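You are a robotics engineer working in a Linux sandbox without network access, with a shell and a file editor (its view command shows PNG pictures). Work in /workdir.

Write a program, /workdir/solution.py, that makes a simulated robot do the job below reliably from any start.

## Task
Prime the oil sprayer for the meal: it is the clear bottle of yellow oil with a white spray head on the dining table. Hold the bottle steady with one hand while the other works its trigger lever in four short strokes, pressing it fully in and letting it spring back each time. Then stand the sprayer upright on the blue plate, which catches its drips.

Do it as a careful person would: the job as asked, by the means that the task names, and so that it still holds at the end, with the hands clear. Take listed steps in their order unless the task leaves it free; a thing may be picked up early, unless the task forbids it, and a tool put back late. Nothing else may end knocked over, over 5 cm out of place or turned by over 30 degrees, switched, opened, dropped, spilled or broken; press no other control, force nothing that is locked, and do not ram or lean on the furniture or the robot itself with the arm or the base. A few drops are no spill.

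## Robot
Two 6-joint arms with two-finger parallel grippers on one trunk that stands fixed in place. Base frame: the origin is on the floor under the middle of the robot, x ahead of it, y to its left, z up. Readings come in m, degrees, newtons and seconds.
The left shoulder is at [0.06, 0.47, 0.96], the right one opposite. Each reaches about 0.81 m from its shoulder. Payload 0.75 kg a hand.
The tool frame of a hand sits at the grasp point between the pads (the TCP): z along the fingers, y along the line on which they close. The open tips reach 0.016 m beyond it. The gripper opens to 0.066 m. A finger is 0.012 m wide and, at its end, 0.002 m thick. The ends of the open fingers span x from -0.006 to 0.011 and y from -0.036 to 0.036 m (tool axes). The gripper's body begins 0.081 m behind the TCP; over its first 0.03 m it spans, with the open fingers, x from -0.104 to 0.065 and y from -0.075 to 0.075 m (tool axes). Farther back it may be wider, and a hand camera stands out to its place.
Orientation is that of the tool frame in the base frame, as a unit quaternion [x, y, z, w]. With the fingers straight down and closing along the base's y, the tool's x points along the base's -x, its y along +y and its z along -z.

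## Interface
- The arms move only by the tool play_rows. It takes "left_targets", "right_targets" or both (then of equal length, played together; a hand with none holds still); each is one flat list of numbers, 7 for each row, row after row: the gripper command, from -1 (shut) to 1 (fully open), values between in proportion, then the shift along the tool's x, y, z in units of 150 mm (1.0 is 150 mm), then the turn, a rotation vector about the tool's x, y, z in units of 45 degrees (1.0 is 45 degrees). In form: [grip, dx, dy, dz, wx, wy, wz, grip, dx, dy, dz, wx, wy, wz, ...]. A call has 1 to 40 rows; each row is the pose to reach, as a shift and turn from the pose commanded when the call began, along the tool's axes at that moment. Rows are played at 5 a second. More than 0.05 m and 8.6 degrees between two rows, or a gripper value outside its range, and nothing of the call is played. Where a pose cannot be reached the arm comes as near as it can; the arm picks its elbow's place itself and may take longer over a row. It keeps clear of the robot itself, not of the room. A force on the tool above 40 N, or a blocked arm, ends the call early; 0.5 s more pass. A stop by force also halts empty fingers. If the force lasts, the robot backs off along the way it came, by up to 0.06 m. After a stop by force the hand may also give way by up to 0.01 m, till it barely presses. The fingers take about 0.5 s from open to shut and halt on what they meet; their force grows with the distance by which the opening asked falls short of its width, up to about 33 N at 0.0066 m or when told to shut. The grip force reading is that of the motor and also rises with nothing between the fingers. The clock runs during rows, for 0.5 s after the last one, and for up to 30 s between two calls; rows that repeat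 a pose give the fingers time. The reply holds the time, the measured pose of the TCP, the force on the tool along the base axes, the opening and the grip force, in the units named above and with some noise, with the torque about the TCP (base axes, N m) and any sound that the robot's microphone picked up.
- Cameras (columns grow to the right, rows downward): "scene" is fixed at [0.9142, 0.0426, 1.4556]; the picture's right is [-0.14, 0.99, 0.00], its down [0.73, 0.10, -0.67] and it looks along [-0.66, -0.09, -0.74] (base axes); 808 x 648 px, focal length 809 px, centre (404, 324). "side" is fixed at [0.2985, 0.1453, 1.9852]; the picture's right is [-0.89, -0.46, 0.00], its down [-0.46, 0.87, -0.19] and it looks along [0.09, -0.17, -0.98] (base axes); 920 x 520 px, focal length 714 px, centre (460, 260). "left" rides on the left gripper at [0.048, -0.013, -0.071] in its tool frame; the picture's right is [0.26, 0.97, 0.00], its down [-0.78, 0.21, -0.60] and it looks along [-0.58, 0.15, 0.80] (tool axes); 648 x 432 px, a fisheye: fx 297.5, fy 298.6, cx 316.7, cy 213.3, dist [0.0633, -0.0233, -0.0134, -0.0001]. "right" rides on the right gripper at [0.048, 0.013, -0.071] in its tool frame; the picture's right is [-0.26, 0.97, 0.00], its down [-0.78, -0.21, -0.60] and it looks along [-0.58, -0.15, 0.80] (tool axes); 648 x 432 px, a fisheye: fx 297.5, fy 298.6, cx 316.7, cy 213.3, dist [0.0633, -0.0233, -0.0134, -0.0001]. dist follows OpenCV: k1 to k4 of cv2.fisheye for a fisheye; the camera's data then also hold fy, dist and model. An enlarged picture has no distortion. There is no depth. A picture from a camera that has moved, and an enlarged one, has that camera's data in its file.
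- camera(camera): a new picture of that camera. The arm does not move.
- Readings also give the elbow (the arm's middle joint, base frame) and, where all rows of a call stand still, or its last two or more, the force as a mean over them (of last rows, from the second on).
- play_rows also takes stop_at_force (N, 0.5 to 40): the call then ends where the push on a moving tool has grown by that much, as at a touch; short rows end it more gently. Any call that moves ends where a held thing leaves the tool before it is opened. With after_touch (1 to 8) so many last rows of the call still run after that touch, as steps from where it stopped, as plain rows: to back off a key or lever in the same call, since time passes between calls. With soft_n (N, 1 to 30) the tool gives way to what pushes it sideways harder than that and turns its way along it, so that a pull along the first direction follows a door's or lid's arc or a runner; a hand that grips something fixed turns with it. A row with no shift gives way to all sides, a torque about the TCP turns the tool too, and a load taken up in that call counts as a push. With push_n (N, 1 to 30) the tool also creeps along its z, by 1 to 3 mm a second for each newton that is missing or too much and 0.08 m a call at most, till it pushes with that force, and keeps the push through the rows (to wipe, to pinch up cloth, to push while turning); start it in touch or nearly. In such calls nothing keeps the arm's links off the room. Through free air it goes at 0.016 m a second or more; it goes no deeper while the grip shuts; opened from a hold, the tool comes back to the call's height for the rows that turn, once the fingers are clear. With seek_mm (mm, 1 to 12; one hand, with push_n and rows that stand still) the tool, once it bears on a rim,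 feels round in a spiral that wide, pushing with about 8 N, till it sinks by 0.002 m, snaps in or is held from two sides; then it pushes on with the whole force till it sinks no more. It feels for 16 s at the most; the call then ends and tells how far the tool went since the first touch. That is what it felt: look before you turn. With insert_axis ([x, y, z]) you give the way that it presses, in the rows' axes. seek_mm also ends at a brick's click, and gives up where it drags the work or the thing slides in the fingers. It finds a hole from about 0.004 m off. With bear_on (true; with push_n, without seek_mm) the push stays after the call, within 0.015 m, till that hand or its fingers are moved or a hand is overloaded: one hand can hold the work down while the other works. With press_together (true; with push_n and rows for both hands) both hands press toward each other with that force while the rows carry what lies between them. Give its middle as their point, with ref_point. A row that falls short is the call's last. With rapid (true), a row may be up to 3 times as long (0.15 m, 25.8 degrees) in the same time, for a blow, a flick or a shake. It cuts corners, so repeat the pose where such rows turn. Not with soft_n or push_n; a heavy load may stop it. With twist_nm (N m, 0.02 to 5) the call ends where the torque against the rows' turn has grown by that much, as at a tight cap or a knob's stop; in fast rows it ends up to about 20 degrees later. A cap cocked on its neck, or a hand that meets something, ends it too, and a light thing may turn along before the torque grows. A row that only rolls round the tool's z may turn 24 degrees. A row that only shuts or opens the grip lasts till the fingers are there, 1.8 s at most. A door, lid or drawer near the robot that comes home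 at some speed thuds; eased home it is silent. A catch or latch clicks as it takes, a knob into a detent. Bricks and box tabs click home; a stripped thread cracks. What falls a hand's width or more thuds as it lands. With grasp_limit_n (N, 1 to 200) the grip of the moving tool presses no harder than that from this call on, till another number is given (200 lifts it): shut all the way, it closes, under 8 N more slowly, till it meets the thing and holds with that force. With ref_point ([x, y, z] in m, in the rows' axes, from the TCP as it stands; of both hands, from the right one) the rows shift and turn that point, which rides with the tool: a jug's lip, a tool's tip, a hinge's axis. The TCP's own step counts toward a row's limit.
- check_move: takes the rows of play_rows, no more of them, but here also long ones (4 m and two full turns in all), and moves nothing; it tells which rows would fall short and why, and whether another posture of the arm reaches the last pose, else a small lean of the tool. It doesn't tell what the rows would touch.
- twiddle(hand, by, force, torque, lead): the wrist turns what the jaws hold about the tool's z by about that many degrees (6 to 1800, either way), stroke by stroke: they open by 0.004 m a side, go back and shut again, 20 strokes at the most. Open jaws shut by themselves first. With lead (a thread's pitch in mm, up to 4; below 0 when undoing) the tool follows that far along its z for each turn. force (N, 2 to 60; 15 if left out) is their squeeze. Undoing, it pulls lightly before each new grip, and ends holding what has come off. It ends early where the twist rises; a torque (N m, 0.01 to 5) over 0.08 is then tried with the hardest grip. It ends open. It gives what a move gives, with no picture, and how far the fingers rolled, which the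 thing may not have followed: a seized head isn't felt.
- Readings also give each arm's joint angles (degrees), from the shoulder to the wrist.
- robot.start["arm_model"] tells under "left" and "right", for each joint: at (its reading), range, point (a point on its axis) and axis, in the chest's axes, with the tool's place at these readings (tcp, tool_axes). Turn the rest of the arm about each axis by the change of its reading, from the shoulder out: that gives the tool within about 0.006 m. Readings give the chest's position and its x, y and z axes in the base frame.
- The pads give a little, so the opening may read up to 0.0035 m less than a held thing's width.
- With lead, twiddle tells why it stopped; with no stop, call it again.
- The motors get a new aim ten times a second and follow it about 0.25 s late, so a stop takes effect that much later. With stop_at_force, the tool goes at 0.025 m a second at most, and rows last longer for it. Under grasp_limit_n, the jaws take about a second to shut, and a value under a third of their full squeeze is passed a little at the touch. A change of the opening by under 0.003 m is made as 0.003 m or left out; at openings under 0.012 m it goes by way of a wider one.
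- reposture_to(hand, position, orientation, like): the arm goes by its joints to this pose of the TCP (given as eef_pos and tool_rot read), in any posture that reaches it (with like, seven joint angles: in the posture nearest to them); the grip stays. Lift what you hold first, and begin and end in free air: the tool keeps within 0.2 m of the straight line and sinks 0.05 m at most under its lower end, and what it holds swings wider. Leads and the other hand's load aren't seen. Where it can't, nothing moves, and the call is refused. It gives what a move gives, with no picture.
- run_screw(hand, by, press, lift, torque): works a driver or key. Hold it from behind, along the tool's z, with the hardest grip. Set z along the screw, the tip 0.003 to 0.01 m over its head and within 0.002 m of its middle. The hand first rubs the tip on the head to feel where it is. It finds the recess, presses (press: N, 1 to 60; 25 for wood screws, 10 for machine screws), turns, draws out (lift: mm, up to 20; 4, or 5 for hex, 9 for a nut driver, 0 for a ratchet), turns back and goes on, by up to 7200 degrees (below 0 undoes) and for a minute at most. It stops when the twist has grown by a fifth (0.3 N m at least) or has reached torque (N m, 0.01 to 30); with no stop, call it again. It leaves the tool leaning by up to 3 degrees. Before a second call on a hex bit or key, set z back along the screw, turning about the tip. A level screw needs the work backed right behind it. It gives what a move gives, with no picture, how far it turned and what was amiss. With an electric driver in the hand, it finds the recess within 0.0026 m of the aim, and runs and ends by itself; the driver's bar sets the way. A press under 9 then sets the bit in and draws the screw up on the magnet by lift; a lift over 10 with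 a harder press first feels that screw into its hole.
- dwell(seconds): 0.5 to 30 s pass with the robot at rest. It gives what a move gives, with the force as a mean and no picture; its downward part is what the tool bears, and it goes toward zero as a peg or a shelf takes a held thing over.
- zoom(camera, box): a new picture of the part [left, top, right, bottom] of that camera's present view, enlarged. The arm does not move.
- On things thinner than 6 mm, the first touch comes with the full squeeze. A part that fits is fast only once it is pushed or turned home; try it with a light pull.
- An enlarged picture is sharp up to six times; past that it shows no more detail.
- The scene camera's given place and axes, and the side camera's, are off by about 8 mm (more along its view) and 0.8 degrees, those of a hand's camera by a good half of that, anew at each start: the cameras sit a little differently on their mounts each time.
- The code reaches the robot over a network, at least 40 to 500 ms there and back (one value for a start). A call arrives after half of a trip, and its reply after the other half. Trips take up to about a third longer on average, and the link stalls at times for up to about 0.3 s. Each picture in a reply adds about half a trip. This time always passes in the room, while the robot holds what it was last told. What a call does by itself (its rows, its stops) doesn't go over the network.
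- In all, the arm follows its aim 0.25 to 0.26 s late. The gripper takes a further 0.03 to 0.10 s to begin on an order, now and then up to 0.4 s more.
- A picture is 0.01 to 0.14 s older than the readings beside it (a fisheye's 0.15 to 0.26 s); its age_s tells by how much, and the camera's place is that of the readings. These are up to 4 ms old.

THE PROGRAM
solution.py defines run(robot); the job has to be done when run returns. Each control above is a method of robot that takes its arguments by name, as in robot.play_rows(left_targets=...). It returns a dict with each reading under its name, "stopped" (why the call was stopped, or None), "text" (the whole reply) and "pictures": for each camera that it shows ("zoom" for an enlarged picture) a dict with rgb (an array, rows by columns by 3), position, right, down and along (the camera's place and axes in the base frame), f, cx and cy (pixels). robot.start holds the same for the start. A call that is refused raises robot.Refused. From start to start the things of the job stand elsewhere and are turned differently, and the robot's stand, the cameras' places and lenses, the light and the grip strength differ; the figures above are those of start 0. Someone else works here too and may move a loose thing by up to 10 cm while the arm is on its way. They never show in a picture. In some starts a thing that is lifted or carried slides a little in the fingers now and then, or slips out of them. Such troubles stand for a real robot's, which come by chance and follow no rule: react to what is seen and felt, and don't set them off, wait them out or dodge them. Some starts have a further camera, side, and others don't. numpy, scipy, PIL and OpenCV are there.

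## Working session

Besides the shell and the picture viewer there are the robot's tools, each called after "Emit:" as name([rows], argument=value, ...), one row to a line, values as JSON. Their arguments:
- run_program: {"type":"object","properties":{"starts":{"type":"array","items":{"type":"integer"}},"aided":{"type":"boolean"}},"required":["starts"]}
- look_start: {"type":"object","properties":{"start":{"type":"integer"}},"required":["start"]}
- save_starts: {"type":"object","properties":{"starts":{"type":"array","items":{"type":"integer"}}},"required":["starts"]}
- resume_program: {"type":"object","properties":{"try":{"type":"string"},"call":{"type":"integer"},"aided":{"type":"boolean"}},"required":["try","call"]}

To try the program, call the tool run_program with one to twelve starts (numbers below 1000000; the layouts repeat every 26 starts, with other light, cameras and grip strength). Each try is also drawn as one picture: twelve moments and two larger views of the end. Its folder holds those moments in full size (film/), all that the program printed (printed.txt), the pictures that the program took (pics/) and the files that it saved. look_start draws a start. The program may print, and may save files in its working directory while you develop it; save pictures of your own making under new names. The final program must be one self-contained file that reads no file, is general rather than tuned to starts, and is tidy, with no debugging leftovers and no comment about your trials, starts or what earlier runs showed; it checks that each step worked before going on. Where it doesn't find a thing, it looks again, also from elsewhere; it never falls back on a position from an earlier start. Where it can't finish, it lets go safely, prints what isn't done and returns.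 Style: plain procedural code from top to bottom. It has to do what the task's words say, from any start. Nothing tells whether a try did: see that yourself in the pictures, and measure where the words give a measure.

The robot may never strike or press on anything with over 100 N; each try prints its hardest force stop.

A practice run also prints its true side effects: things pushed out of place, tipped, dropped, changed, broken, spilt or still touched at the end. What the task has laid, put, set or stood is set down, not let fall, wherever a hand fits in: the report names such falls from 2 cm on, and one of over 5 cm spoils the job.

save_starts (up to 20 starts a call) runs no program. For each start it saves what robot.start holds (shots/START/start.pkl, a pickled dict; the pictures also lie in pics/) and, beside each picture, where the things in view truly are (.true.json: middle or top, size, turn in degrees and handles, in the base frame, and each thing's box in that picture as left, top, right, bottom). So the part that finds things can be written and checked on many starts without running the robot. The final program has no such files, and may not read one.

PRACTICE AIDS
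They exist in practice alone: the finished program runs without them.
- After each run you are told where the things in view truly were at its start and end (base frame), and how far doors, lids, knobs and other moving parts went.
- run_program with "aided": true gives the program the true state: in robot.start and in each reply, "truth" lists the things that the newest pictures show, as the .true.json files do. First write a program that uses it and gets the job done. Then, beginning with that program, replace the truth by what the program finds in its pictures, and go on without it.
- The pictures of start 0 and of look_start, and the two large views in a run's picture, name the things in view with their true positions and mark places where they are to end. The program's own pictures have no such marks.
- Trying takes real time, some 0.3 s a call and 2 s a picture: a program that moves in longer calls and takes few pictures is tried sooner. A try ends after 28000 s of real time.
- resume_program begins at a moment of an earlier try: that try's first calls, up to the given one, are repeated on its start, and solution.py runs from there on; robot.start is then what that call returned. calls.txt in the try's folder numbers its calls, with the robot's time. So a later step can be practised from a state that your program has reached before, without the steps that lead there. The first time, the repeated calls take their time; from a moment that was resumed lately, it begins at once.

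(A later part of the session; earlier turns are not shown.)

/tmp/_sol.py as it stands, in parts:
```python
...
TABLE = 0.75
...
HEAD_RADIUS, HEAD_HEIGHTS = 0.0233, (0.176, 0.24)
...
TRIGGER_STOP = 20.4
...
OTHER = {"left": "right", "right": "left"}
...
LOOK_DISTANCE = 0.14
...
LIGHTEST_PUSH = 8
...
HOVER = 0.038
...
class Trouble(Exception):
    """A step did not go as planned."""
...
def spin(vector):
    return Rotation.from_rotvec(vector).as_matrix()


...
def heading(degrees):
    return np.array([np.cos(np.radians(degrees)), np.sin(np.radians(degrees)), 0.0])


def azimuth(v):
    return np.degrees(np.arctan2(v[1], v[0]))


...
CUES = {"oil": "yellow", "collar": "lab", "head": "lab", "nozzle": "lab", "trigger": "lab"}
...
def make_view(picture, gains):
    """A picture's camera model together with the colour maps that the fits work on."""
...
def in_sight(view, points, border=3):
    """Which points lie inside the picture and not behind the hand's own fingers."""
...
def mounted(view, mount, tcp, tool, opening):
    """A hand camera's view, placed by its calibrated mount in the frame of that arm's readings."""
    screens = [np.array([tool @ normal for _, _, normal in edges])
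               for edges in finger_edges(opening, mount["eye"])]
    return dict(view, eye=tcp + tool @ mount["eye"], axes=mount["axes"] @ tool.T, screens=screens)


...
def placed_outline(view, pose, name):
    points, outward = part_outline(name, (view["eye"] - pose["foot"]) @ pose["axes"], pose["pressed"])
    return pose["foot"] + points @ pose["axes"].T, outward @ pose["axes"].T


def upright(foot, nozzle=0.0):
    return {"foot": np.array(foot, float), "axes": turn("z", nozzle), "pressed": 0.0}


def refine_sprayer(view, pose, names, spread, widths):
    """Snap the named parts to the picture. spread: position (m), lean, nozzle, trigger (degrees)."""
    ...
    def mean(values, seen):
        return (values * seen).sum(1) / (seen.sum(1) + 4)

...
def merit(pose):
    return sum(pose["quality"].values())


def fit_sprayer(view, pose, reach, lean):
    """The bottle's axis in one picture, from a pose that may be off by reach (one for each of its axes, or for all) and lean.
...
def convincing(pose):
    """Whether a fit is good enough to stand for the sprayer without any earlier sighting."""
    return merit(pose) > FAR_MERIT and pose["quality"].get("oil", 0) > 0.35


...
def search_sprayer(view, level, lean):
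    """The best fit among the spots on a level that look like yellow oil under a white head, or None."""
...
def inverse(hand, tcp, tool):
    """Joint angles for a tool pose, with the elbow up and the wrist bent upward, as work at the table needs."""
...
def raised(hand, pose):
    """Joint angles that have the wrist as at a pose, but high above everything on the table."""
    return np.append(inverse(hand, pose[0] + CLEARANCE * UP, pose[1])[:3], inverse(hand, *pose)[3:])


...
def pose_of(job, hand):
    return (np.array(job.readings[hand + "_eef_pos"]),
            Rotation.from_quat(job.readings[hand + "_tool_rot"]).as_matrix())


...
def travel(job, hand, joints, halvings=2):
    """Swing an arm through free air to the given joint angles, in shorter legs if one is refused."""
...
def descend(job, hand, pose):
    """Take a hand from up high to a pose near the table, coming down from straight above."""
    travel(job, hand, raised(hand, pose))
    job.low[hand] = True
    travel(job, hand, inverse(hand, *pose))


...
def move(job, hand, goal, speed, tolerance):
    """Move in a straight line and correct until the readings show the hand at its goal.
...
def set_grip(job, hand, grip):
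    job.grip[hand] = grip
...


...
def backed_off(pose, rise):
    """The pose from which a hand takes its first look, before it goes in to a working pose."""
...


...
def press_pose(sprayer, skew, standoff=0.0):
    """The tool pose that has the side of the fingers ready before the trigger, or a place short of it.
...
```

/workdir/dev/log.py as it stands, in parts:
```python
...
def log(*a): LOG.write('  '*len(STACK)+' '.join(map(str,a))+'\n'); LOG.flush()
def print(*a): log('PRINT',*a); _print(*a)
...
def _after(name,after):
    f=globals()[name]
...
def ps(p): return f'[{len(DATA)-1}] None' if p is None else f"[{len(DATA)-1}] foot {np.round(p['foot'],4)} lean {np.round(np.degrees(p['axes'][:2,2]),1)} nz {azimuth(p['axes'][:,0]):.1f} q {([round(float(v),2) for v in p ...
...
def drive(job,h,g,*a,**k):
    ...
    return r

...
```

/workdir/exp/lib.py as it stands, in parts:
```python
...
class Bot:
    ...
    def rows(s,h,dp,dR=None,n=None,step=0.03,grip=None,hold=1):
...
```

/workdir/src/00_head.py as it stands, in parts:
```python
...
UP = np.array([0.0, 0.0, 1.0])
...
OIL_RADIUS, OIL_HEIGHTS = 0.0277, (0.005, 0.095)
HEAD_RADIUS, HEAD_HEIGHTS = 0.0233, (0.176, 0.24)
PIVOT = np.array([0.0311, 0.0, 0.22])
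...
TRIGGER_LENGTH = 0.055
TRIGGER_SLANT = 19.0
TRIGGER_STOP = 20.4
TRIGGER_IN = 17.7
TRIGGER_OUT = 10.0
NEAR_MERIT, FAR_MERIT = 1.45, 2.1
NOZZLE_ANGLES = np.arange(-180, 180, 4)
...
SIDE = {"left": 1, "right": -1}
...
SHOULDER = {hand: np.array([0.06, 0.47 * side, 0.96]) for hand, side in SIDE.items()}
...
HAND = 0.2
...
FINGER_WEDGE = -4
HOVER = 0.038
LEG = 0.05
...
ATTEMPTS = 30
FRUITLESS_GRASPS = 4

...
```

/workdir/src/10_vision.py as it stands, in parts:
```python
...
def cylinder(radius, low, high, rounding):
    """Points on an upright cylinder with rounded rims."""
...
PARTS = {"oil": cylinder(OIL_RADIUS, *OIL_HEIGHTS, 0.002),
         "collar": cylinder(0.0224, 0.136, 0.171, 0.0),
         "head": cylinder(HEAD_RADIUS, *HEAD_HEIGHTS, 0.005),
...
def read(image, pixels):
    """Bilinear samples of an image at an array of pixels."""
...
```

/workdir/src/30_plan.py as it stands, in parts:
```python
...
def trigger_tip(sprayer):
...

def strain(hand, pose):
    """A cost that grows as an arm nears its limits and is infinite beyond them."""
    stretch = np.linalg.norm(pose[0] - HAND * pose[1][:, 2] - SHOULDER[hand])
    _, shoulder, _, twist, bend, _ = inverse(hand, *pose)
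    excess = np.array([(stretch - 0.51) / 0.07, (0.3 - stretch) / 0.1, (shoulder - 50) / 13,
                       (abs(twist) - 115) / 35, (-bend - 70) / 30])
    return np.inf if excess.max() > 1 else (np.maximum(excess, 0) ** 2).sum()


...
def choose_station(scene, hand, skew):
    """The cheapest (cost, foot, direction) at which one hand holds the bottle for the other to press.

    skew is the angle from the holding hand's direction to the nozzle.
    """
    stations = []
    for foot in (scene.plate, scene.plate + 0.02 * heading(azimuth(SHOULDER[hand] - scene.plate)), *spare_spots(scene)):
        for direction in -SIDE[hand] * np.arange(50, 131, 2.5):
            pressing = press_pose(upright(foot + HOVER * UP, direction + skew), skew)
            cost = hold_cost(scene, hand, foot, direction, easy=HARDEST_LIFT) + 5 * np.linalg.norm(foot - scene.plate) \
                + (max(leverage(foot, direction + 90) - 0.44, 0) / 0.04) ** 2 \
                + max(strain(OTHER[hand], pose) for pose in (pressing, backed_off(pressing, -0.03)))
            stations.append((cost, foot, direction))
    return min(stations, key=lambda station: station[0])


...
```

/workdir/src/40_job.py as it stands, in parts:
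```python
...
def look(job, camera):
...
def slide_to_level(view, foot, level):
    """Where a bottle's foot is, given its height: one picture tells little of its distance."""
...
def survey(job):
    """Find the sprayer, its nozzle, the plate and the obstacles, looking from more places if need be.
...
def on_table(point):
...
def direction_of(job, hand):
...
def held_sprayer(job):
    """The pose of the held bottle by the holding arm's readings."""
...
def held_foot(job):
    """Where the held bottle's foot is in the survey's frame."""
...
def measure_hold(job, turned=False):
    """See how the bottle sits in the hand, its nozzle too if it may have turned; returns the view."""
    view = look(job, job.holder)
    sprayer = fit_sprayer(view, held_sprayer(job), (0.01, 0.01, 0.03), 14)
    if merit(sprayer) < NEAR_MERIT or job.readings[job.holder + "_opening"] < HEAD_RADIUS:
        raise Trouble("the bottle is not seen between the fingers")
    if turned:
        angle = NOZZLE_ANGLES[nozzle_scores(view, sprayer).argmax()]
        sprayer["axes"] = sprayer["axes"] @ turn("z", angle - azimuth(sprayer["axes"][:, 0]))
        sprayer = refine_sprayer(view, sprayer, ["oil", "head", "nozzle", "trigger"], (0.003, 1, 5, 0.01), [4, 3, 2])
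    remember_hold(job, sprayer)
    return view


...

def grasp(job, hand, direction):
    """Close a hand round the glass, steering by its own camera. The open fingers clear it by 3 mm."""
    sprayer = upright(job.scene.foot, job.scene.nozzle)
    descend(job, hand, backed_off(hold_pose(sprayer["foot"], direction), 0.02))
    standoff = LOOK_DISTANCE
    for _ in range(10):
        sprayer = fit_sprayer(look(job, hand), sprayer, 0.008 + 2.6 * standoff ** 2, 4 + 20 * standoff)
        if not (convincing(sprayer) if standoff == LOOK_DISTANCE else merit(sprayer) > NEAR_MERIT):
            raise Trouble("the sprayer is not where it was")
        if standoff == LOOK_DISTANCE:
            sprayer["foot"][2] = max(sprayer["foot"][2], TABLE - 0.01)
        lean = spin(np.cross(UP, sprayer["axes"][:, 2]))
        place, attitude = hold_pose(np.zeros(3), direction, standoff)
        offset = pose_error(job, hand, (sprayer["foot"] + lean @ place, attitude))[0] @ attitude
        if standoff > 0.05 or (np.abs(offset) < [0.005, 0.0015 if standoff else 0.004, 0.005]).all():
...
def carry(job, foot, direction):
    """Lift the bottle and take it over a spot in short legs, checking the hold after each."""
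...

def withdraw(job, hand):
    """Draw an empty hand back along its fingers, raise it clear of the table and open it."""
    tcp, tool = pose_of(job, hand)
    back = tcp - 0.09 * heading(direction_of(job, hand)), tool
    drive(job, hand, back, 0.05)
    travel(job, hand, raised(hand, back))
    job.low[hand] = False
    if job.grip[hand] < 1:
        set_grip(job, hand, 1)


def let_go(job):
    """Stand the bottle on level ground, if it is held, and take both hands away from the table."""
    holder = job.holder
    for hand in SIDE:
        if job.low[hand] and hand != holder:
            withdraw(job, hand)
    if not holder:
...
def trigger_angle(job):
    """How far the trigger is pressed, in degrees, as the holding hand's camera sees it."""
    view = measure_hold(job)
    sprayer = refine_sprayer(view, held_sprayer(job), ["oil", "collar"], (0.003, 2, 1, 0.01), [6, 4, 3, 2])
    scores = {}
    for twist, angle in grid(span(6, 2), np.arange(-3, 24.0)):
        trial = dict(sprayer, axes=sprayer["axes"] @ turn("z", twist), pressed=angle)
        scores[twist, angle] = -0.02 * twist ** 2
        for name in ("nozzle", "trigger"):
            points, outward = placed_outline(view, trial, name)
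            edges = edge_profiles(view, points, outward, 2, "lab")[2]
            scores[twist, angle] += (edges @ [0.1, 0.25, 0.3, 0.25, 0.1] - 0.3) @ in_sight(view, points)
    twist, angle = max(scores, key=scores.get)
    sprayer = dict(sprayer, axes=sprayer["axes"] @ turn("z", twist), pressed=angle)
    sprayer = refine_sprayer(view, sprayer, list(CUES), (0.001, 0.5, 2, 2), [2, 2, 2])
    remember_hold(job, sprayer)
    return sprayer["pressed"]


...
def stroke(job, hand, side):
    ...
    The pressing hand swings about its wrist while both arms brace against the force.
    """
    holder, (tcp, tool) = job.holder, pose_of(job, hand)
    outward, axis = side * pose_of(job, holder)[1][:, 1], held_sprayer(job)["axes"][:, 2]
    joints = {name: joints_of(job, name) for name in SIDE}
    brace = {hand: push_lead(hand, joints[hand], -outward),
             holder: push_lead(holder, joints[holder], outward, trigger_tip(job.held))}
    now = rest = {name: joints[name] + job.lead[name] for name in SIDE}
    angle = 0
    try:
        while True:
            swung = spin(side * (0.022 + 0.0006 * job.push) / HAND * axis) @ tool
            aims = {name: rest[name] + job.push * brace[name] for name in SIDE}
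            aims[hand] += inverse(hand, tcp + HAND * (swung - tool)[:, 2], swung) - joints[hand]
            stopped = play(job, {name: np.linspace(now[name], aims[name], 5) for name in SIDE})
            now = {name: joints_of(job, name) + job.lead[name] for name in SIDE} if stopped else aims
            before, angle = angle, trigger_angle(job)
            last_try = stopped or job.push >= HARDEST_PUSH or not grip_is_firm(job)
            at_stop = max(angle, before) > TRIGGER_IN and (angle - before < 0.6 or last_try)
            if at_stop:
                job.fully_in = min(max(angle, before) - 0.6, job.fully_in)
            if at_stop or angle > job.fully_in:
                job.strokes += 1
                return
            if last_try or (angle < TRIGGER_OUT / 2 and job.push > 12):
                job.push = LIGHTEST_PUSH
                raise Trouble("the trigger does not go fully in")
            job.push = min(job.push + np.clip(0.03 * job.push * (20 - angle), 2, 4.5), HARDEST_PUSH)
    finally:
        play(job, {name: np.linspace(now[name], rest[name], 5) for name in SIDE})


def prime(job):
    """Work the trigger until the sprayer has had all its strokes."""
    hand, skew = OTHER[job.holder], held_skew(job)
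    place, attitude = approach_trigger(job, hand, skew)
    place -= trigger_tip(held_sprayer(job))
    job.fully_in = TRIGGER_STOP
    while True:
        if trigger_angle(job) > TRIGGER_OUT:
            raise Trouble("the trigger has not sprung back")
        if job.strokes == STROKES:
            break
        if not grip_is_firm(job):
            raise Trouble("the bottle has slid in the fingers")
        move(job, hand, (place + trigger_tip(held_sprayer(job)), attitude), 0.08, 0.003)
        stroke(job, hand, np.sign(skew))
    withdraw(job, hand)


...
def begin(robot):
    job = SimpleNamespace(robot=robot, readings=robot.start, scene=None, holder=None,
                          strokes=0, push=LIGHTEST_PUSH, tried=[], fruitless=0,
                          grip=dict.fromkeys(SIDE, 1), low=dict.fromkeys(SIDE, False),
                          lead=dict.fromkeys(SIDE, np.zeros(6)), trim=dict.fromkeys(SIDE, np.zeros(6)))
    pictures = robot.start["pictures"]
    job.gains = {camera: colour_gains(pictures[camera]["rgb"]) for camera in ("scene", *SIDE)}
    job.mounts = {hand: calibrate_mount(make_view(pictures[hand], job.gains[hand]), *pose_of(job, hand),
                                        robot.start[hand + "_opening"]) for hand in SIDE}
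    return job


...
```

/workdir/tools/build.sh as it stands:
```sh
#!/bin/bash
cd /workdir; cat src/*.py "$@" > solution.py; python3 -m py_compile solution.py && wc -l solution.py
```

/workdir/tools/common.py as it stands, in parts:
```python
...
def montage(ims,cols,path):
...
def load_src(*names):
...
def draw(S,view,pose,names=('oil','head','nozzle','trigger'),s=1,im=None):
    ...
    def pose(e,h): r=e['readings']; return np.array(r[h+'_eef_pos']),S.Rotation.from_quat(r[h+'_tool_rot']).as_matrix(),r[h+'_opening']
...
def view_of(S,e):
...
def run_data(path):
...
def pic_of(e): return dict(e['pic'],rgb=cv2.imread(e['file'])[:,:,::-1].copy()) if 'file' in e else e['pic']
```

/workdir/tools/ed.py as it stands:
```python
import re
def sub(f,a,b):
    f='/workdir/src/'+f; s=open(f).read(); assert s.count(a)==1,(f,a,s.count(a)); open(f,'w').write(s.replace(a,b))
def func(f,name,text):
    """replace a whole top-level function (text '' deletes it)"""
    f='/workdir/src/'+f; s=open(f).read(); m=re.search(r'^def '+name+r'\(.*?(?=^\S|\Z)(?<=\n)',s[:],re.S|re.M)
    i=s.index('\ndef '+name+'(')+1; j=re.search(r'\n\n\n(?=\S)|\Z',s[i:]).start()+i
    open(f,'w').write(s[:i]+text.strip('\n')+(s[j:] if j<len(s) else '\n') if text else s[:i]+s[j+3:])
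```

View /tmp/a.png

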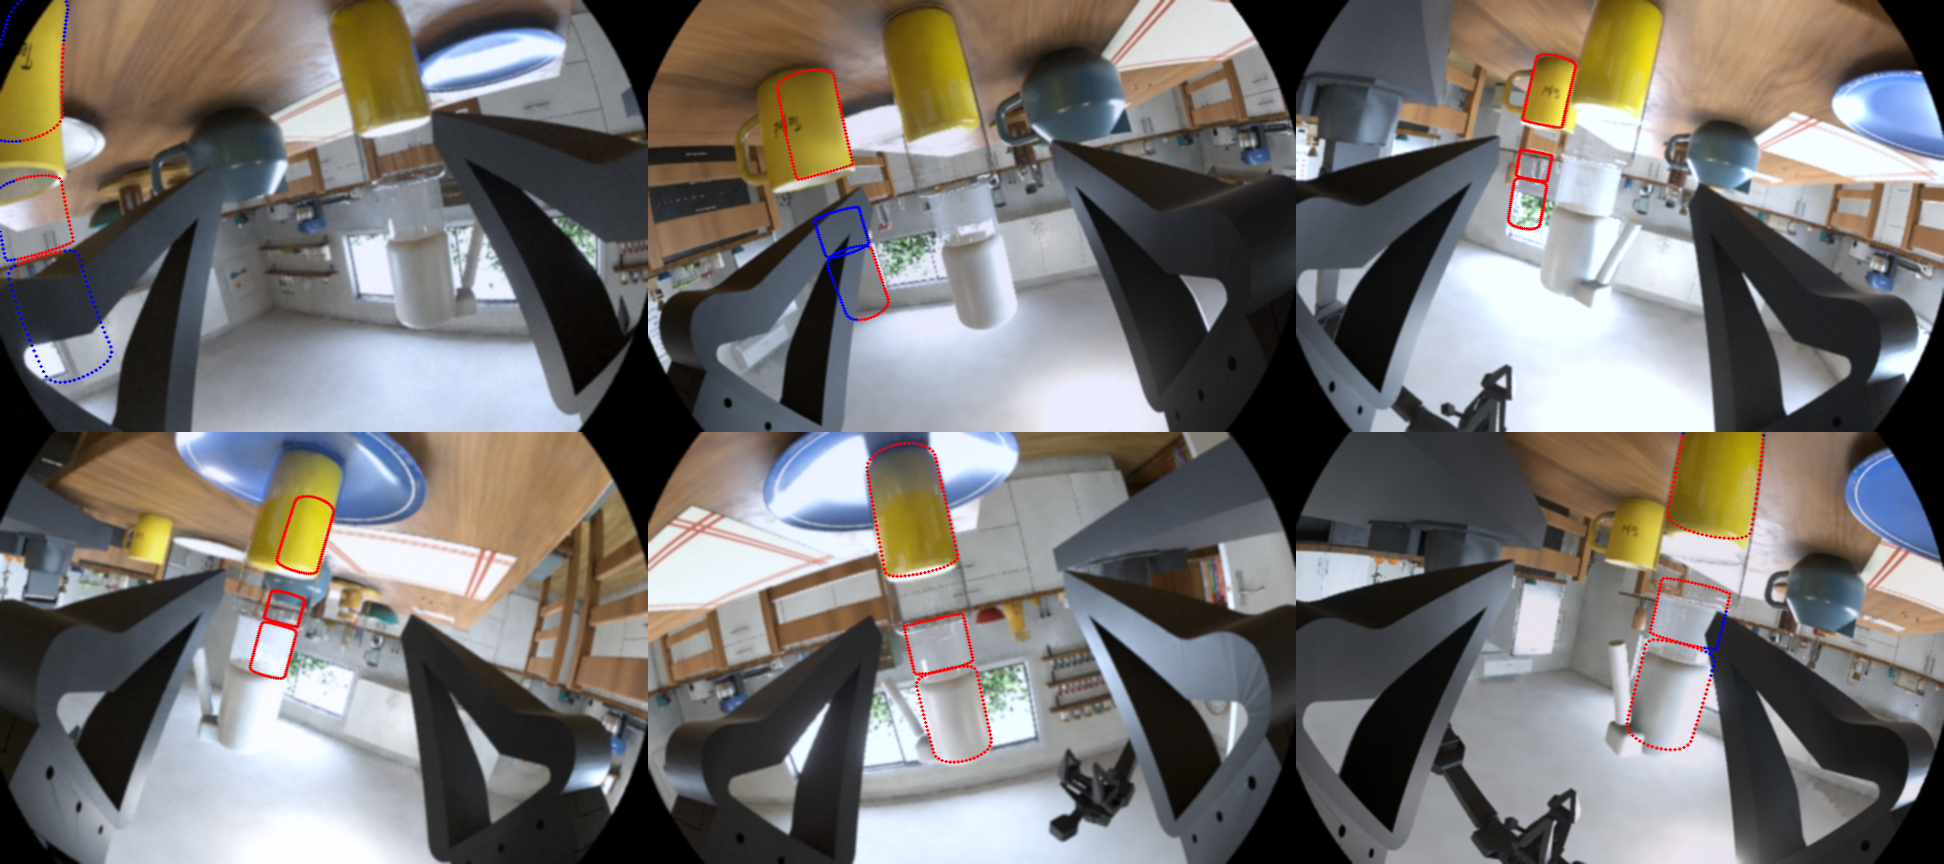

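```bash
cd /workdir; cat > /tmp/m.py <<'E'
import sys; sys.path.insert(0,'/workdir/tools')
from common import *
np.set_printoptions(suppress=True,precision=3); seen=set()
for r in sorted(glob.glob('/workdir/runs/0*/data.pkl')):
    n=r.split('/')[-2]
    if int(n[:3])<12: continue
    try: D=[e for e in pickle.load(open(r,'rb')) if isinstance(e,dict) and 'truth' in e]
    except Exception: continue
    if len(D)<4: continue
    seen.add(int(n.split('start')[1])); last={}
    for i,e in enumerate(D):
        T=e['truth']
        if not isinstance(T,dict): break
        for k,o in T.items():
            if 'centre' not in o or 'trigger' in k: continue
            c=np.array(o['centre'])
            if k in last and np.linalg.norm(c-last[k])>.012 and (k!='oil sprayer' or not(e.get('holder') or D[i-1].get('holder'))): print(n,i,e['tag'],k,c-last[k])
            last[k]=c
print(sorted(seen))
E
python3 /tmp/m.py
```

```text
021_start10 8 prime/approach_trigger side plate [-0.047  0.107  0.   ]
021_start24 6 grasp oil sprayer [0.014 0.    0.   ]
021_start8 24 survey side plate [-0.009  0.033  0.   ]
027_start1 20 survey oil sprayer [ 0.067 -0.017  0.003]
027_start1 23 survey oil sprayer [ 0.109 -0.043 -0.005]
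027_start1 26 survey oil sprayer [-0.179  0.049 -0.003]
027_start1 29 survey oil sprayer [ 0.195  0.182 -0.375]
027_start1 29 survey mug [-0.016 -0.011  0.   ]
[0, 1, 2, 3, 4, 5, 6, 8, 10, 11, 12, 13, 15, 16, 18, 19, 20, 21, 22, 23, 24, 25]
```

```bash
cd /workdir; cat > /tmp/m.py <<'E'
import sys; sys.path.insert(0,'/workdir/tools')
from common import *
S=load_src(); np.set_printoptions(suppress=True,precision=2,linewidth=200)
D=run_data('/workdir/runs/031_start22')
for hand in('left','right'):
    e=next(e for e in D if e['cam']==hand); base=S.make_view(pic_of(e),e['gains'][hand])
    for skew in(90,-90):
      for name,standoff,drop in(('near',.11,.015),('near',.10,.0),('far',0,0)):
        sp=S.upright([0,0,0],0); rows=[]
        for gap in np.arange(-.07,.03,.01):
            p,R=S.press_pose(sp,skew,standoff); p=p+[gap-S.READY_GAP,0,-drop]
            if name=='far': p,R=S.backed_off((p,R),-.03)
            v=S.mounted(base,e['mounts'][hand],p,R,.066)
            rows.append([S.in_sight(v,S.placed_outline(v,sp,n)[0]).mean() for n in('oil','collar','head','trigger','nozzle')])
        A=np.array(rows); print(hand,skew,name,standoff,'oil',A[:,0],'min of rest',A[:,1:].min(1))
E
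python3 /tmp/m.py
```

```text
left 90 near 0.11 oil [0.28 0.29 0.31 0.31 0.33 0.34 0.37 0.39 0.4  0.43] min of rest [0.64 0.86 1.   1.   1.   1.   0.86 0.8  0.76 0.74]
left 90 near 0.1 oil [0.09 0.13 0.17 0.2  0.22 0.24 0.27 0.29 0.31 0.33] min of rest [0.68 0.91 1.   1.   1.   1.   0.84 0.81 0.79 0.76]
left 90 far 0 oil [0.84 0.87 0.9  0.97 1.   1.   1.   1.   1.   1.  ] min of rest [0.48 0.75 1.   1.   1.   1.   1.   1.   0.91 0.73]
left -90 near 0.11 oil [0.38 0.34 0.31 0.28 0.26 0.22 0.17 0.13 0.08 0.  ] min of rest [1.   1.   1.   0.99 0.74 0.73 0.7  0.7  0.46 0.44]
left -90 near 0.1 oil [0.28 0.23 0.19 0.13 0.08 0.   0.   0.   0.   0.  ] min of rest [1.   1.   1.   0.99 0.8  0.77 0.76 0.73 0.5  0.54]
left -90 far 0 oil [1.   1.   0.91 0.87 0.83 0.81 0.79 0.78 0.76 0.74] min of rest [1.   1.   1.   1.   1.   0.8  0.64 0.53 0.46 0.41]
right 90 near 0.11 oil [0.32 0.3  0.24 0.21 0.16 0.11 0.06 0.   0.   0.  ] min of rest [1.   1.   1.   1.   0.76 0.73 0.71 0.69 0.56 0.39]
right 90 near 0.1 oil [0.21 0.16 0.1  0.   0.   0.   0.   0.   0.   0.  ] min of rest [1.   1.   1.   1.   0.79 0.76 0.74 0.71 0.56 0.5 ]
right 90 far 0 oil [0.88 0.84 0.81 0.79 0.77 0.74 0.73 0.71 0.69 0.68] min of rest [1.   1.   1.   1.   1.   0.89 0.69 0.56 0.43 0.31]
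right -90 near 0.11 oil [0.23 0.23 0.26 0.27 0.28 0.3  0.32 0.33 0.37 0.39] min of rest [0.66 0.86 1.   1.   1.   1.   0.94 0.83 0.77 0.74]
right -90 near 0.1 oil [0.   0.   0.   0.   0.11 0.16 0.2  0.23 0.26 0.29] min of rest [0.7  0.91 1.   1.   1.   1.   0.87 0.81 0.79 0.76]
right -90 far 0 oil [0.78 0.79 0.81 0.83 0.86 0.9  1.   1.   1.   1.  ] min of rest [0.59 0.84 1.   1.   1.   1.   1.   1.   1.   0.84]
```

```bash
cd /workdir; cat > /tmp/m.py <<'E'
import sys; sys.path.insert(0,'/workdir/tools')
from common import *
S=load_src(); np.set_printoptions(suppress=True,precision=2,linewidth=200); ims=[]
for r in sorted(glob.glob('/workdir/runs/0*/data.pkl')):
    n=r.split('/')[-2]
    if int(n[:3])<24: continue
    for i,e in enumerate(run_data(r[:-9])):
        if not isinstance(e,dict) or not e.get('fits') or e['cam']!=e['holder']: continue
        F=e['fits'][0]
        if 'match' not in F['result']['quality'] or S.merit(F['result'])>1.6: continue
        v=view_of(S,e); out=[S.fit_sprayer(v,F['start'],(.01,.01,.03),14)]+[S.fit_sprayer(v,F['start'],(.015,.015,.03),l) for l in(30,45)]
        print(n,i,e['tag'],e['readings'][e['cam']+'_opening'],'tilt',e['truth']['oil sprayer'].get('tilt'),[(round(S.merit(p),2),round(np.degrees(np.arccos(p['axes'][2,2])))) for p in out])
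        ims.append(draw(S,v,out[2],('oil','head','collar')))
montage(ims[-6:],3,'/tmp/a.png')
E
python3 /tmp/m.py
```

```text
027_start12 13 straighten 0.0445 tilt 1 [(np.float64(1.0), 6), (np.float64(1.03), 5), (np.float64(1.03), 5)]
027_start12 66 straighten 0.0448 tilt 1 [(np.float64(0.88), 1), (np.float64(1.0), 6), (np.float64(1.0), 3)]
027_start12 79 carry 0.0493 tilt 4 [(np.float64(1.55), 4), (np.float64(1.69), 7), (np.float64(0.91), 40)]
027_start12 80 straighten 0.0493 tilt 4 [(np.float64(1.58), 4), (np.float64(1.97), 12), (np.float64(0.59), 4)]
027_start12 112 straighten 0.0417 tilt 0 [(np.float64(0.9), 4), (np.float64(0.86), 3), (np.float64(0.81), 53)]
028_start1 92 straighten 0.0424 tilt 0 [(np.float64(1.49), 4), (np.float64(1.47), 3), (np.float64(1.3), 4)]
028_start16 9 carry 0.058 tilt 2 [(np.float64(1.41), 1), (np.float64(1.44), 5), (np.float64(1.38), 5)]
028_start16 10 straighten 0.058 tilt 2 [(np.float64(1.48), 1), (np.float64(1.49), 6), (np.float64(1.29), 4)]
031_start11 13 straighten 0.0584 tilt 1 [(np.float64(1.59), 4), (np.float64(1.59), 4), (np.float64(1.59), 4)]
031_start15 87 straighten 0.0566 tilt 21 [(np.float64(1.21), 6), (np.float64(1.98), 22), (np.float64(2.06), 22)]
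031_start22 9 carry 0.0579 tilt 1 [(np.float64(1.54), 4), (np.float64(1.54), 4), (np.float64(1.54), 4)]
```

```bash
cd /workdir; python3 tools/hv.py 028_start16:9 031_start22:9 031_start11:13 027_start12:79 028_start1:92 027_start12:13
```

```text
028_start16:9 carry [ 0.038  0.005 -0.012] [ 1.2 -0.8] {'oil': 0.24, 'head': 0.43, 'match': 0.73}
031_start22:9 carry [ 0.002 -0.001 -0.007] [ 3.1 -2.3] {'oil': 0.3, 'head': 0.39, 'match': 0.85}
031_start11:13 straighten [-0.     0.005 -0.008] [ 4.3 -1. ] {'oil': 0.47, 'head': 0.34, 'match': 0.78}
027_start12:79 carry [-0.024 -0.013  0.014] [3.3 2.1] {'oil': 0.45, 'head': 0.34, 'match': 0.76}
028_start1:92 straighten [ 0.     0.001 -0.001] [-2.5 -2.6] {'oil': 0.34, 'head': 0.38, 'match': 0.77}
027_start12:13 straighten [-0.024  0.003  0.046] [ 6.1 -1.5] {'oil': 0.11, 'head': 0.35, 'match': 0.53}
```

View /tmp/a.png

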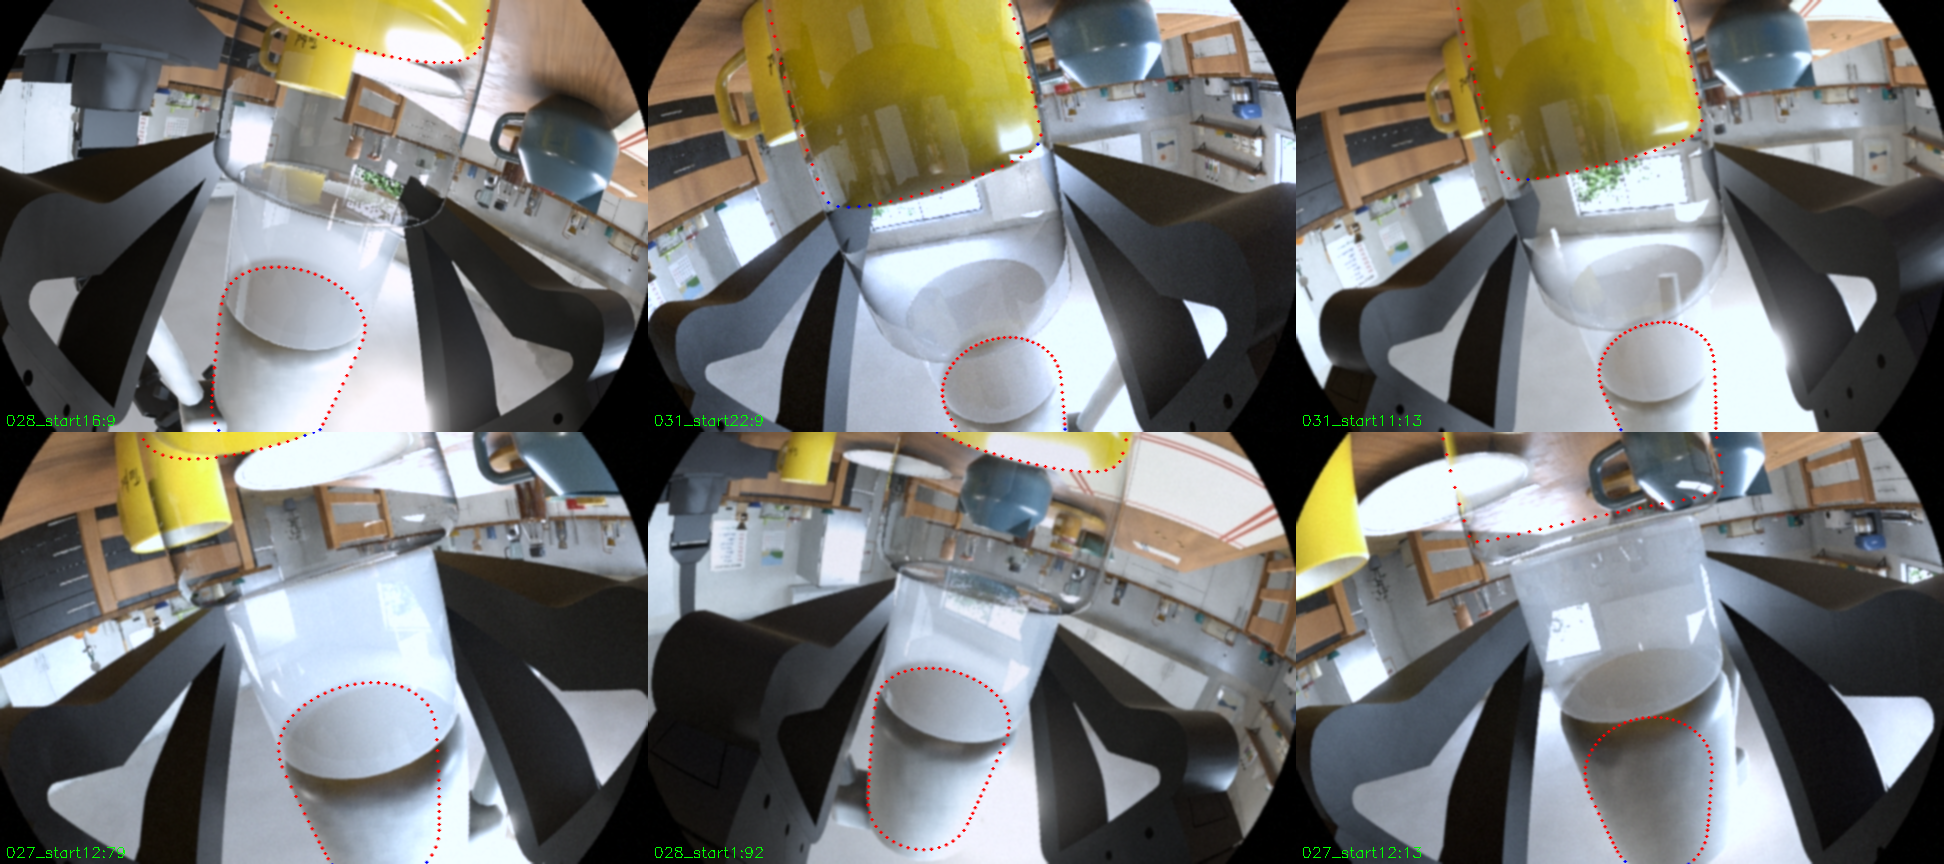

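```bash
cd /workdir; cat > /tmp/e.py <<'E'
import sys; sys.path.insert(0,'/workdir/tools')
from ed import *
sub('00_head.py','TRIGGER_SLANT = 19.0','TRIGGER_SLANT = 19.7')
sub('00_head.py','TRIGGER_IN = 17.7','TRIGGER_IN = 17.2')
sub('00_head.py','NEAR_MERIT, FAR_MERIT = 1.45, 2.1','WEAK_MERIT, FAIR_MERIT, SURE_MERIT = 1.45, 1.7, 2.1')
sub('00_head.py','HEAD_RADIUS, HEAD_HEIGHTS','NECK_RADIUS, NECK_HEIGHTS = 0.0224, (0.136, 0.171)\nHEAD_RADIUS, HEAD_HEIGHTS')
sub('00_head.py','FRUITLESS_GRASPS = 4','FRUITLESS_GRASPS = 8')
sub('00_head.py','HOVER = 0.038','LONGEST_STRETCH = 0.58\nHOVER = 0.038')
import re
for f in ('10_vision.py','40_job.py'):
    s=open('src/'+f).read().replace('NEAR_MERIT','WEAK_MERIT').replace('FAR_MERIT','SURE_MERIT').replace('"collar"','"neck"').replace('cylinder(0.0224, 0.136, 0.171, 0.0)','cylinder(NECK_RADIUS, *NECK_HEIGHTS, 0.0)'); open('src/'+f,'w').write(s)
sub('30_plan.py','''def strain(hand, pose):
    """A cost that grows as an arm nears its limits and is infinite beyond them."""
    stretch = np.linalg.norm(pose[0] - HAND * pose[1][:, 2] - SHOULDER[hand])
    _, shoulder, _, twist, bend, _ = inverse(hand, *pose)
    excess = np.array([(stretch - 0.51) / 0.07, (0.3 - stretch) / 0.1, (shoulder - 50) / 13,
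''','''def viewing_pose(hand, sprayer, skew, standoff):
    """The press pose, moved back and aside so that the hand's camera has the sprayer between the open fingers."""
    place, attitude = press_pose(sprayer, skew, standoff)
    aside = 0.068 * np.sign(skew) - 0.016 * SIDE[hand]
    return place + aside * attitude[:, 1] - 0.015 * UP, attitude


def stretch_of(hand, pose):
    return np.linalg.norm(pose[0] - HAND * pose[1][:, 2] - SHOULDER[hand])


def strain(hand, pose):
    """A cost that grows as an arm nears its limits and is infinite beyond them."""
    stretch = stretch_of(hand, pose)
    _, shoulder, _, twist, bend, _ = inverse(hand, *pose)
    excess = np.array([1 - (LONGEST_STRETCH - stretch) / 0.07, (0.3 - stretch) / 0.1, (shoulder - 50) / 13,
''')
E
python3 /tmp/e.py; cat > /tmp/m.py <<'E'
import sys; sys.path.insert(0,'/workdir/tools')
from common import *
S=load_src(); np.set_printoptions(suppress=True,precision=3,linewidth=200)
for hand in('left','right'):
    for skew in(90,-90):
        sp=S.upright([0,0,0],0); print(hand,skew,S.press_pose(sp,skew)[0],S.viewing_pose(hand,sp,skew,.11)[0],S.press_pose(sp,skew)[1][:,1])
E
python3 /tmp/m.py
```

```text
left 90 [0.074 0.009 0.18 ] [ 0.022 -0.097  0.17 ] [-0.992  0.07   0.104]
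left -90 [ 0.074 -0.009  0.18 ] [-0.009  0.095  0.174] [ 0.992  0.07  -0.104]
right 90 [0.074 0.009 0.18 ] [-0.009 -0.095  0.174] [-0.992  0.07   0.104]
right -90 [ 0.074 -0.009  0.18 ] [0.022 0.097 0.17 ] [ 0.992  0.07  -0.104]
```

```bash
cd /workdir; cat > /tmp/e.py <<'E'
import sys; sys.path.insert(0,'/workdir/tools')
from ed import *
sub('30_plan.py','def viewing_pose(hand, sprayer, skew, standoff):','def viewing_pose(hand, sprayer, skew, standoff=0.115):')
sub('30_plan.py','- 0.015 * UP, attitude','- 0.02 * UP, attitude')
sub('30_plan.py','''            pressing = press_pose(upright(foot + HOVER * UP, direction + skew), skew)
''','''            sprayer = upright(foot + HOVER * UP, direction + skew)
            poses = press_pose(sprayer, skew), backed_off(viewing_pose(OTHER[hand], sprayer, skew, 0), -0.01)
''')
sub('30_plan.py','for pose in (pressing, backed_off(pressing, -0.03)))','for pose in poses)')
sub('40_job.py','''    if merit(sprayer) < WEAK_MERIT or job.readings[job.holder + "_opening"] < HEAD_RADIUS:
        raise Trouble("the bottle is not seen between the fingers")
''','''    needed = WEAK_MERIT
    if merit(sprayer) < needed:
        sprayer, needed = fit_sprayer(view, held_sprayer(job), (0.015, 0.015, 0.03), 35), FAIR_MERIT
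    if merit(sprayer) < needed or job.readings[job.holder + "_opening"] < HEAD_RADIUS:
        raise Trouble("the bottle is not seen between the fingers")
''')
sub('40_job.py','''def grasp(job, hand, direction):''','''def has_moved(job):
    """Whether the scene camera now sees the sprayer somewhere else than it did in the survey."""
    view = look(job, "scene")
    fit = job.scene.fixed and search_sprayer(view, TABLE, 2)
    return bool(fit) and np.linalg.norm(slide_to_level(view, fit["foot"], TABLE) - job.scene.foot) > 0.025


def grasp(job, hand, direction):''')
sub('40_job.py','''    standoff = LOOK_DISTANCE
    for _ in range(10):
''','''    if has_moved(job):
        raise Trouble("the sprayer has been moved")
    standoff = LOOK_DISTANCE
    for _ in range(10):
''')
sub('40_job.py','if not (convincing(sprayer) if standoff == LOOK_DISTANCE else merit(sprayer) > WEAK_MERIT):','if merit(sprayer) < (FAIR_MERIT if standoff == LOOK_DISTANCE else WEAK_MERIT):')
func('40_job.py','withdraw','''
def withdraw(job, hand):
    """Draw an empty hand back along its fingers, raise it clear of the table and open it.

    A hand that has worked the trigger first steps aside from it.
    """
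    tcp, tool = pose_of(job, hand)
    if job.holder:
        tcp = tcp + 0.015 * held_sprayer(job)["axes"][:, 0]
        drive(job, hand, (tcp, tool), 0.05)
    back = tcp - 0.09 * heading(direction_of(job, hand)), tool
    drive(job, hand, back, 0.05)
    travel(job, hand, raised(hand, back))
    job.low[hand] = False
    if job.grip[hand] < 1:
        set_grip(job, hand, 1)
''')
func('40_job.py','approach_trigger','''
def sight_trigger(job, hand, skew):
    """Bring the free hand to where its camera shows the held sprayer well; returns the sprayer as seen from there.

    If the trigger turns out to be too far for that arm, the holding hand brings it nearer.
    """
    sprayer = upright(held_foot(job), azimuth(held_sprayer(job)["axes"][:, 0]))
    descend(job, hand, backed_off(viewing_pose(hand, sprayer, skew, 0), -0.01))
    for near in range(6):
        view = look(job, hand)
        seen = fit_sprayer(view, sprayer, 0.025 if near else 0.06, 7)
        if merit(seen) < WEAK_MERIT:
            break
        seen = refine_sprayer(view, seen, list(CUES), (0.004, 3, 1, 0.01), [4, 3, 2, 2])
        surprise = trigger_tip(seen) - trigger_tip(sprayer)
        sprayer["foot"] += surprise
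        excess = stretch_of(hand, press_pose(sprayer, skew)) - LONGEST_STRETCH
        if excess > 0.003:
            nearer = -(excess + 0.005) * heading(inverse(hand, *press_pose(sprayer, skew))[0])
            carry(job, on_table(held_foot(job)) + nearer, direction_of(job, job.holder))
            sprayer["foot"] += nearer
        elif near and np.linalg.norm(surprise) < 0.012:
            return seen
        move(job, hand, viewing_pose(hand, sprayer, skew), 0.08, 0.004)
    raise Trouble("the free hand does not find the trigger")


def approach_trigger(job, hand, skew):
    """Close the free hand and line it up with the trigger; returns the pose to press from.

    The bottle hangs upright, so a lean that it seems to have is an error in the hand's readings,
    and the way to the trigger is turned back by as much.
    """
    sprayer = sight_trigger(job, hand, skew)
    way = trigger_tip(sprayer) - pose_of(job, hand)[0]
    sprayer["foot"] += spin(np.cross(sprayer["axes"][:, 2], UP)) @ way - way
    set_grip(job, hand, -1)
    move(job, hand, press_pose(sprayer, skew, 0.055), 0.08, 0.004)
    return press_pose(sprayer, skew)
''')
sub('40_job.py','''    angle = 0
    try:''','''    angle, gentler = 0, job.push
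    try:''')
sub('40_job.py','''                job.fully_in = min(max(angle, before) - 0.6, job.fully_in)
''','''                job.fully_in, job.push = min(max(angle, before) - 0.6, job.fully_in), gentler
''')
sub('40_job.py','''                job.push = LIGHTEST_PUSH
                raise''','''                raise''')
sub('40_job.py','''            job.push = min(job.push + np.clip''','''            gentler = job.push
            job.push = min(job.push + np.clip''')
sub('40_job.py','    job.fully_in = TRIGGER_STOP\n','    job.fully_in, job.push = TRIGGER_STOP, LIGHTEST_PUSH\n')
sub('40_job.py','strokes=0, push=LIGHTEST_PUSH, tried','strokes=0, tried')
E
python3 /tmp/e.py; grep -n "convincing" src/*.py; python3 - <<'E'
s=open('/workdir/dev/log.py').read()
s+='''_after('has_moved',lambda r,job:r)
_after('sight_trigger',lambda r,*a:ps(r))
'''
open('/workdir/dev/log.py','w').write(s)
E
export OMP_NUM_THREADS=1 OPENBLAS_NUM_THREADS=1; python3 tools/t_plan.py 2>&1 | cut -c1-200; tools/build.sh dev/log.py
```

```text
src/10_vision.py:411:def convincing(pose):
src/10_vision.py:442:    fits = [fit for fit in fits if convincing(fit) and abs(fit["foot"][2] - level) < 0.06]
 0 [ 0.5  -0.11] P[0.52 0.08] n30 | r 55>78 [ 0.5 -0.1] c2.5 B1.75>1.83 put 55 B2.24 3s
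 1 [ 0.35 -0.21] P[0.55 0.03] n32 | r 130>-15 [ 0.43 -0.1 ] c7.0 B1.44>1.75 | l -60>-85 [0.54 0.04] c1.9 B2.10>2.08 put -75 B2.11 3s
 2 [ 0.61 -0.21] P[0.54 0.04] n37 | r -20>92 [0.52 0.02] c5.4 B1.99>2.20 put 65 B2.18 4s
 3 [ 0.64 -0.18] P[0.5  0.07] n43 | r 0>75 [ 0.47 -0.1 ] c2.5 B2.03>1.73 put 70 B2.18 5s
 4 [ 0.55 -0.13] P[0.52 0.06] n14 | r 30>80 [ 0.5  -0.11] c4.0 B1.83>1.82 put 60 B2.21 2s
 5 [ 0.64 -0.17] P[0.52 0.12] n36 | r -5>95 [ 0.49 -0.13] c9.1 B2.07>1.84 | r -20>82 [ 0.49 -0.05] c5.8 B1.84>1.92 put 55 B2.34 4s
 6 [ 0.54 -0.04] P[0.49 0.12] n29 | r 75>82 [ 0.46 -0.05] c3.2 B2.05>1.85 put 55 B2.29 3s
 7 [ 0.56 -0.11] P[0.51 0.09] n33 | r -15>90 [ 0.49 -0.16] c5.7 B2.02>1.74 | r -25>78 [ 0.49 -0.09] c2.4 B1.77>1.82 put 60 B2.24 4s
 8 [ 0.61 -0.13] P[0.51 0.12] n36 | r 45>82 [ 0.49 -0.06] c3.8 B1.99>1.90 put 55 B2.31 4s
 9 [ 0.45 -0.06] P[0.47 0.11] n44 | r 70>15 [ 0.45 -0.05] c3.6 B1.77>1.81 | l -35>-75 PLATE c0.8 B2.05>1.71 put -75 B1.71 5s
10 [ 0.54 -0.19] P[ 0.48 -0.02] n52 | r -45>88 PLATE c2.5 B1.93>1.98 put 85 B1.97 5s
11 [ 0.51 -0.17] P[0.46 0.06] n33 | r 0>-15 [ 0.46 -0.16] c3.6 B1.72>1.67 | r 85>98 [0.45 0.05] c0.9 B1.64>2.10 put 85 B2.12 4s
12 [ 0.59 -0.17] P[0.51 0.06] n34 | r -15>15 [ 0.59 -0.17] c5.8 B1.98>1.88 | r -15>78 [ 0.49 -0.12] c3.1 B1.98>1.77 put 65 B2.18 4s
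13 [ 0.54 -0.02] P[0.51 0.25] n46 | r 20>20 [ 0.51 -0.  ] c4.2 B2.06>2.04 | l -30>-80 [0.48 0.07] c1.5 B2.03>1.85 put -80 B1.65 5s
14 [ 0.61 -0.17] P[0.48 0.03] n50 | r 30>92 [0.47 0.01] c1.0 B1.91>2.04 put 85 B2.08 5s
15 [ 0.54 -0.17] P[0.56 0.08] n34 | r -20>85 [ 0.54 -0.17] c9.6 B1.87>1.88 | r -20>80 [ 0.51 -0.09] c6.6 B1.87>1.89 put 50 B2.34 4s
16 [ 0.33 -0.17] P[ 0.51 -0.07] n53 | r 120>55 [ 0.58 -0.27] c4.6 B1.42>1.76 | r 0>80 PLATE c1.0 B1.72>1.91 put 80 B1.91 6s
17 [ 0.54 -0.14] P[0.53 0.09] n3 | r 85>-20 [ 0.54 -0.14] c6.8 B1.89>1.91 | r 85>82 [ 0.53 -0.08] c3.7 B1.89>1.99 put 50 B2.28 1s
18 [ 0.45 -0.11] P[0.46 0.17] n27 | r 5>5 [0.45 0.  ] c4.3 B1.68>1.99 | l -5>-90 [0.45 0.  ] c1.7 B1.98>1.96 put -90 B1.65 3s
19 [ 0.32 -0.17] P[ 0.54 -0.03] n39 | r 125>115 [ 0.41 -0.2 ] c5.6 B1.44>1.58 | r -35>85 [ 0.52 -0.04] c1.3 B1.56>2.04 put 80 B2.09 4s
20 [ 0.35 -0.13] P[ 0.54 -0.02] n44 | r 115>10 [ 0.51 -0.19] c4.7 B1.53>1.63 | r 80>72 [ 0.4 -0.1] c1.0 B1.73>1.53 put 70 B2.07 5s
21 [ 0.67 -0.13] P[ 0.5  -0.01] n40 | r 30>10 [ 0.58 -0.16] c10.0 B2.19>1.88 | r 60>88 [ 0.49 -0.02] c0.8 B1.91>2.00 put 85 B2.06 4s
22 [ 0.53 -0.06] P[0.49 0.22] n39 | r -5>90 [ 0.49 -0.  ] c4.7 B2.02>2.07 | l -80>-82 [0.51 0.06] c1.6 B2.03>1.96 put -80 B1.63 4s
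23 [ 0.3  -0.19] P[0.52 0.02] n42 | r 135>105 [ 0.39 -0.08] c5.5 B1.39>1.70 | l -50>-102 [ 0.39 -0.08] c1.4 B1.99>2.08 put -85 B2.06 4s
24 [ 0.52 -0.14] P[0.51 0.07] n32 | r -5>78 [ 0.48 -0.11] c2.5 B1.80>1.77 put 65 B2.19 4s
25 [ 0.52 -0.05] P[0.51 0.13] n29 | r 60>85 [ 0.52 -0.04] c4.9 B1.94>2.03 put 55 B2.33 3s
1432 solution.py
```

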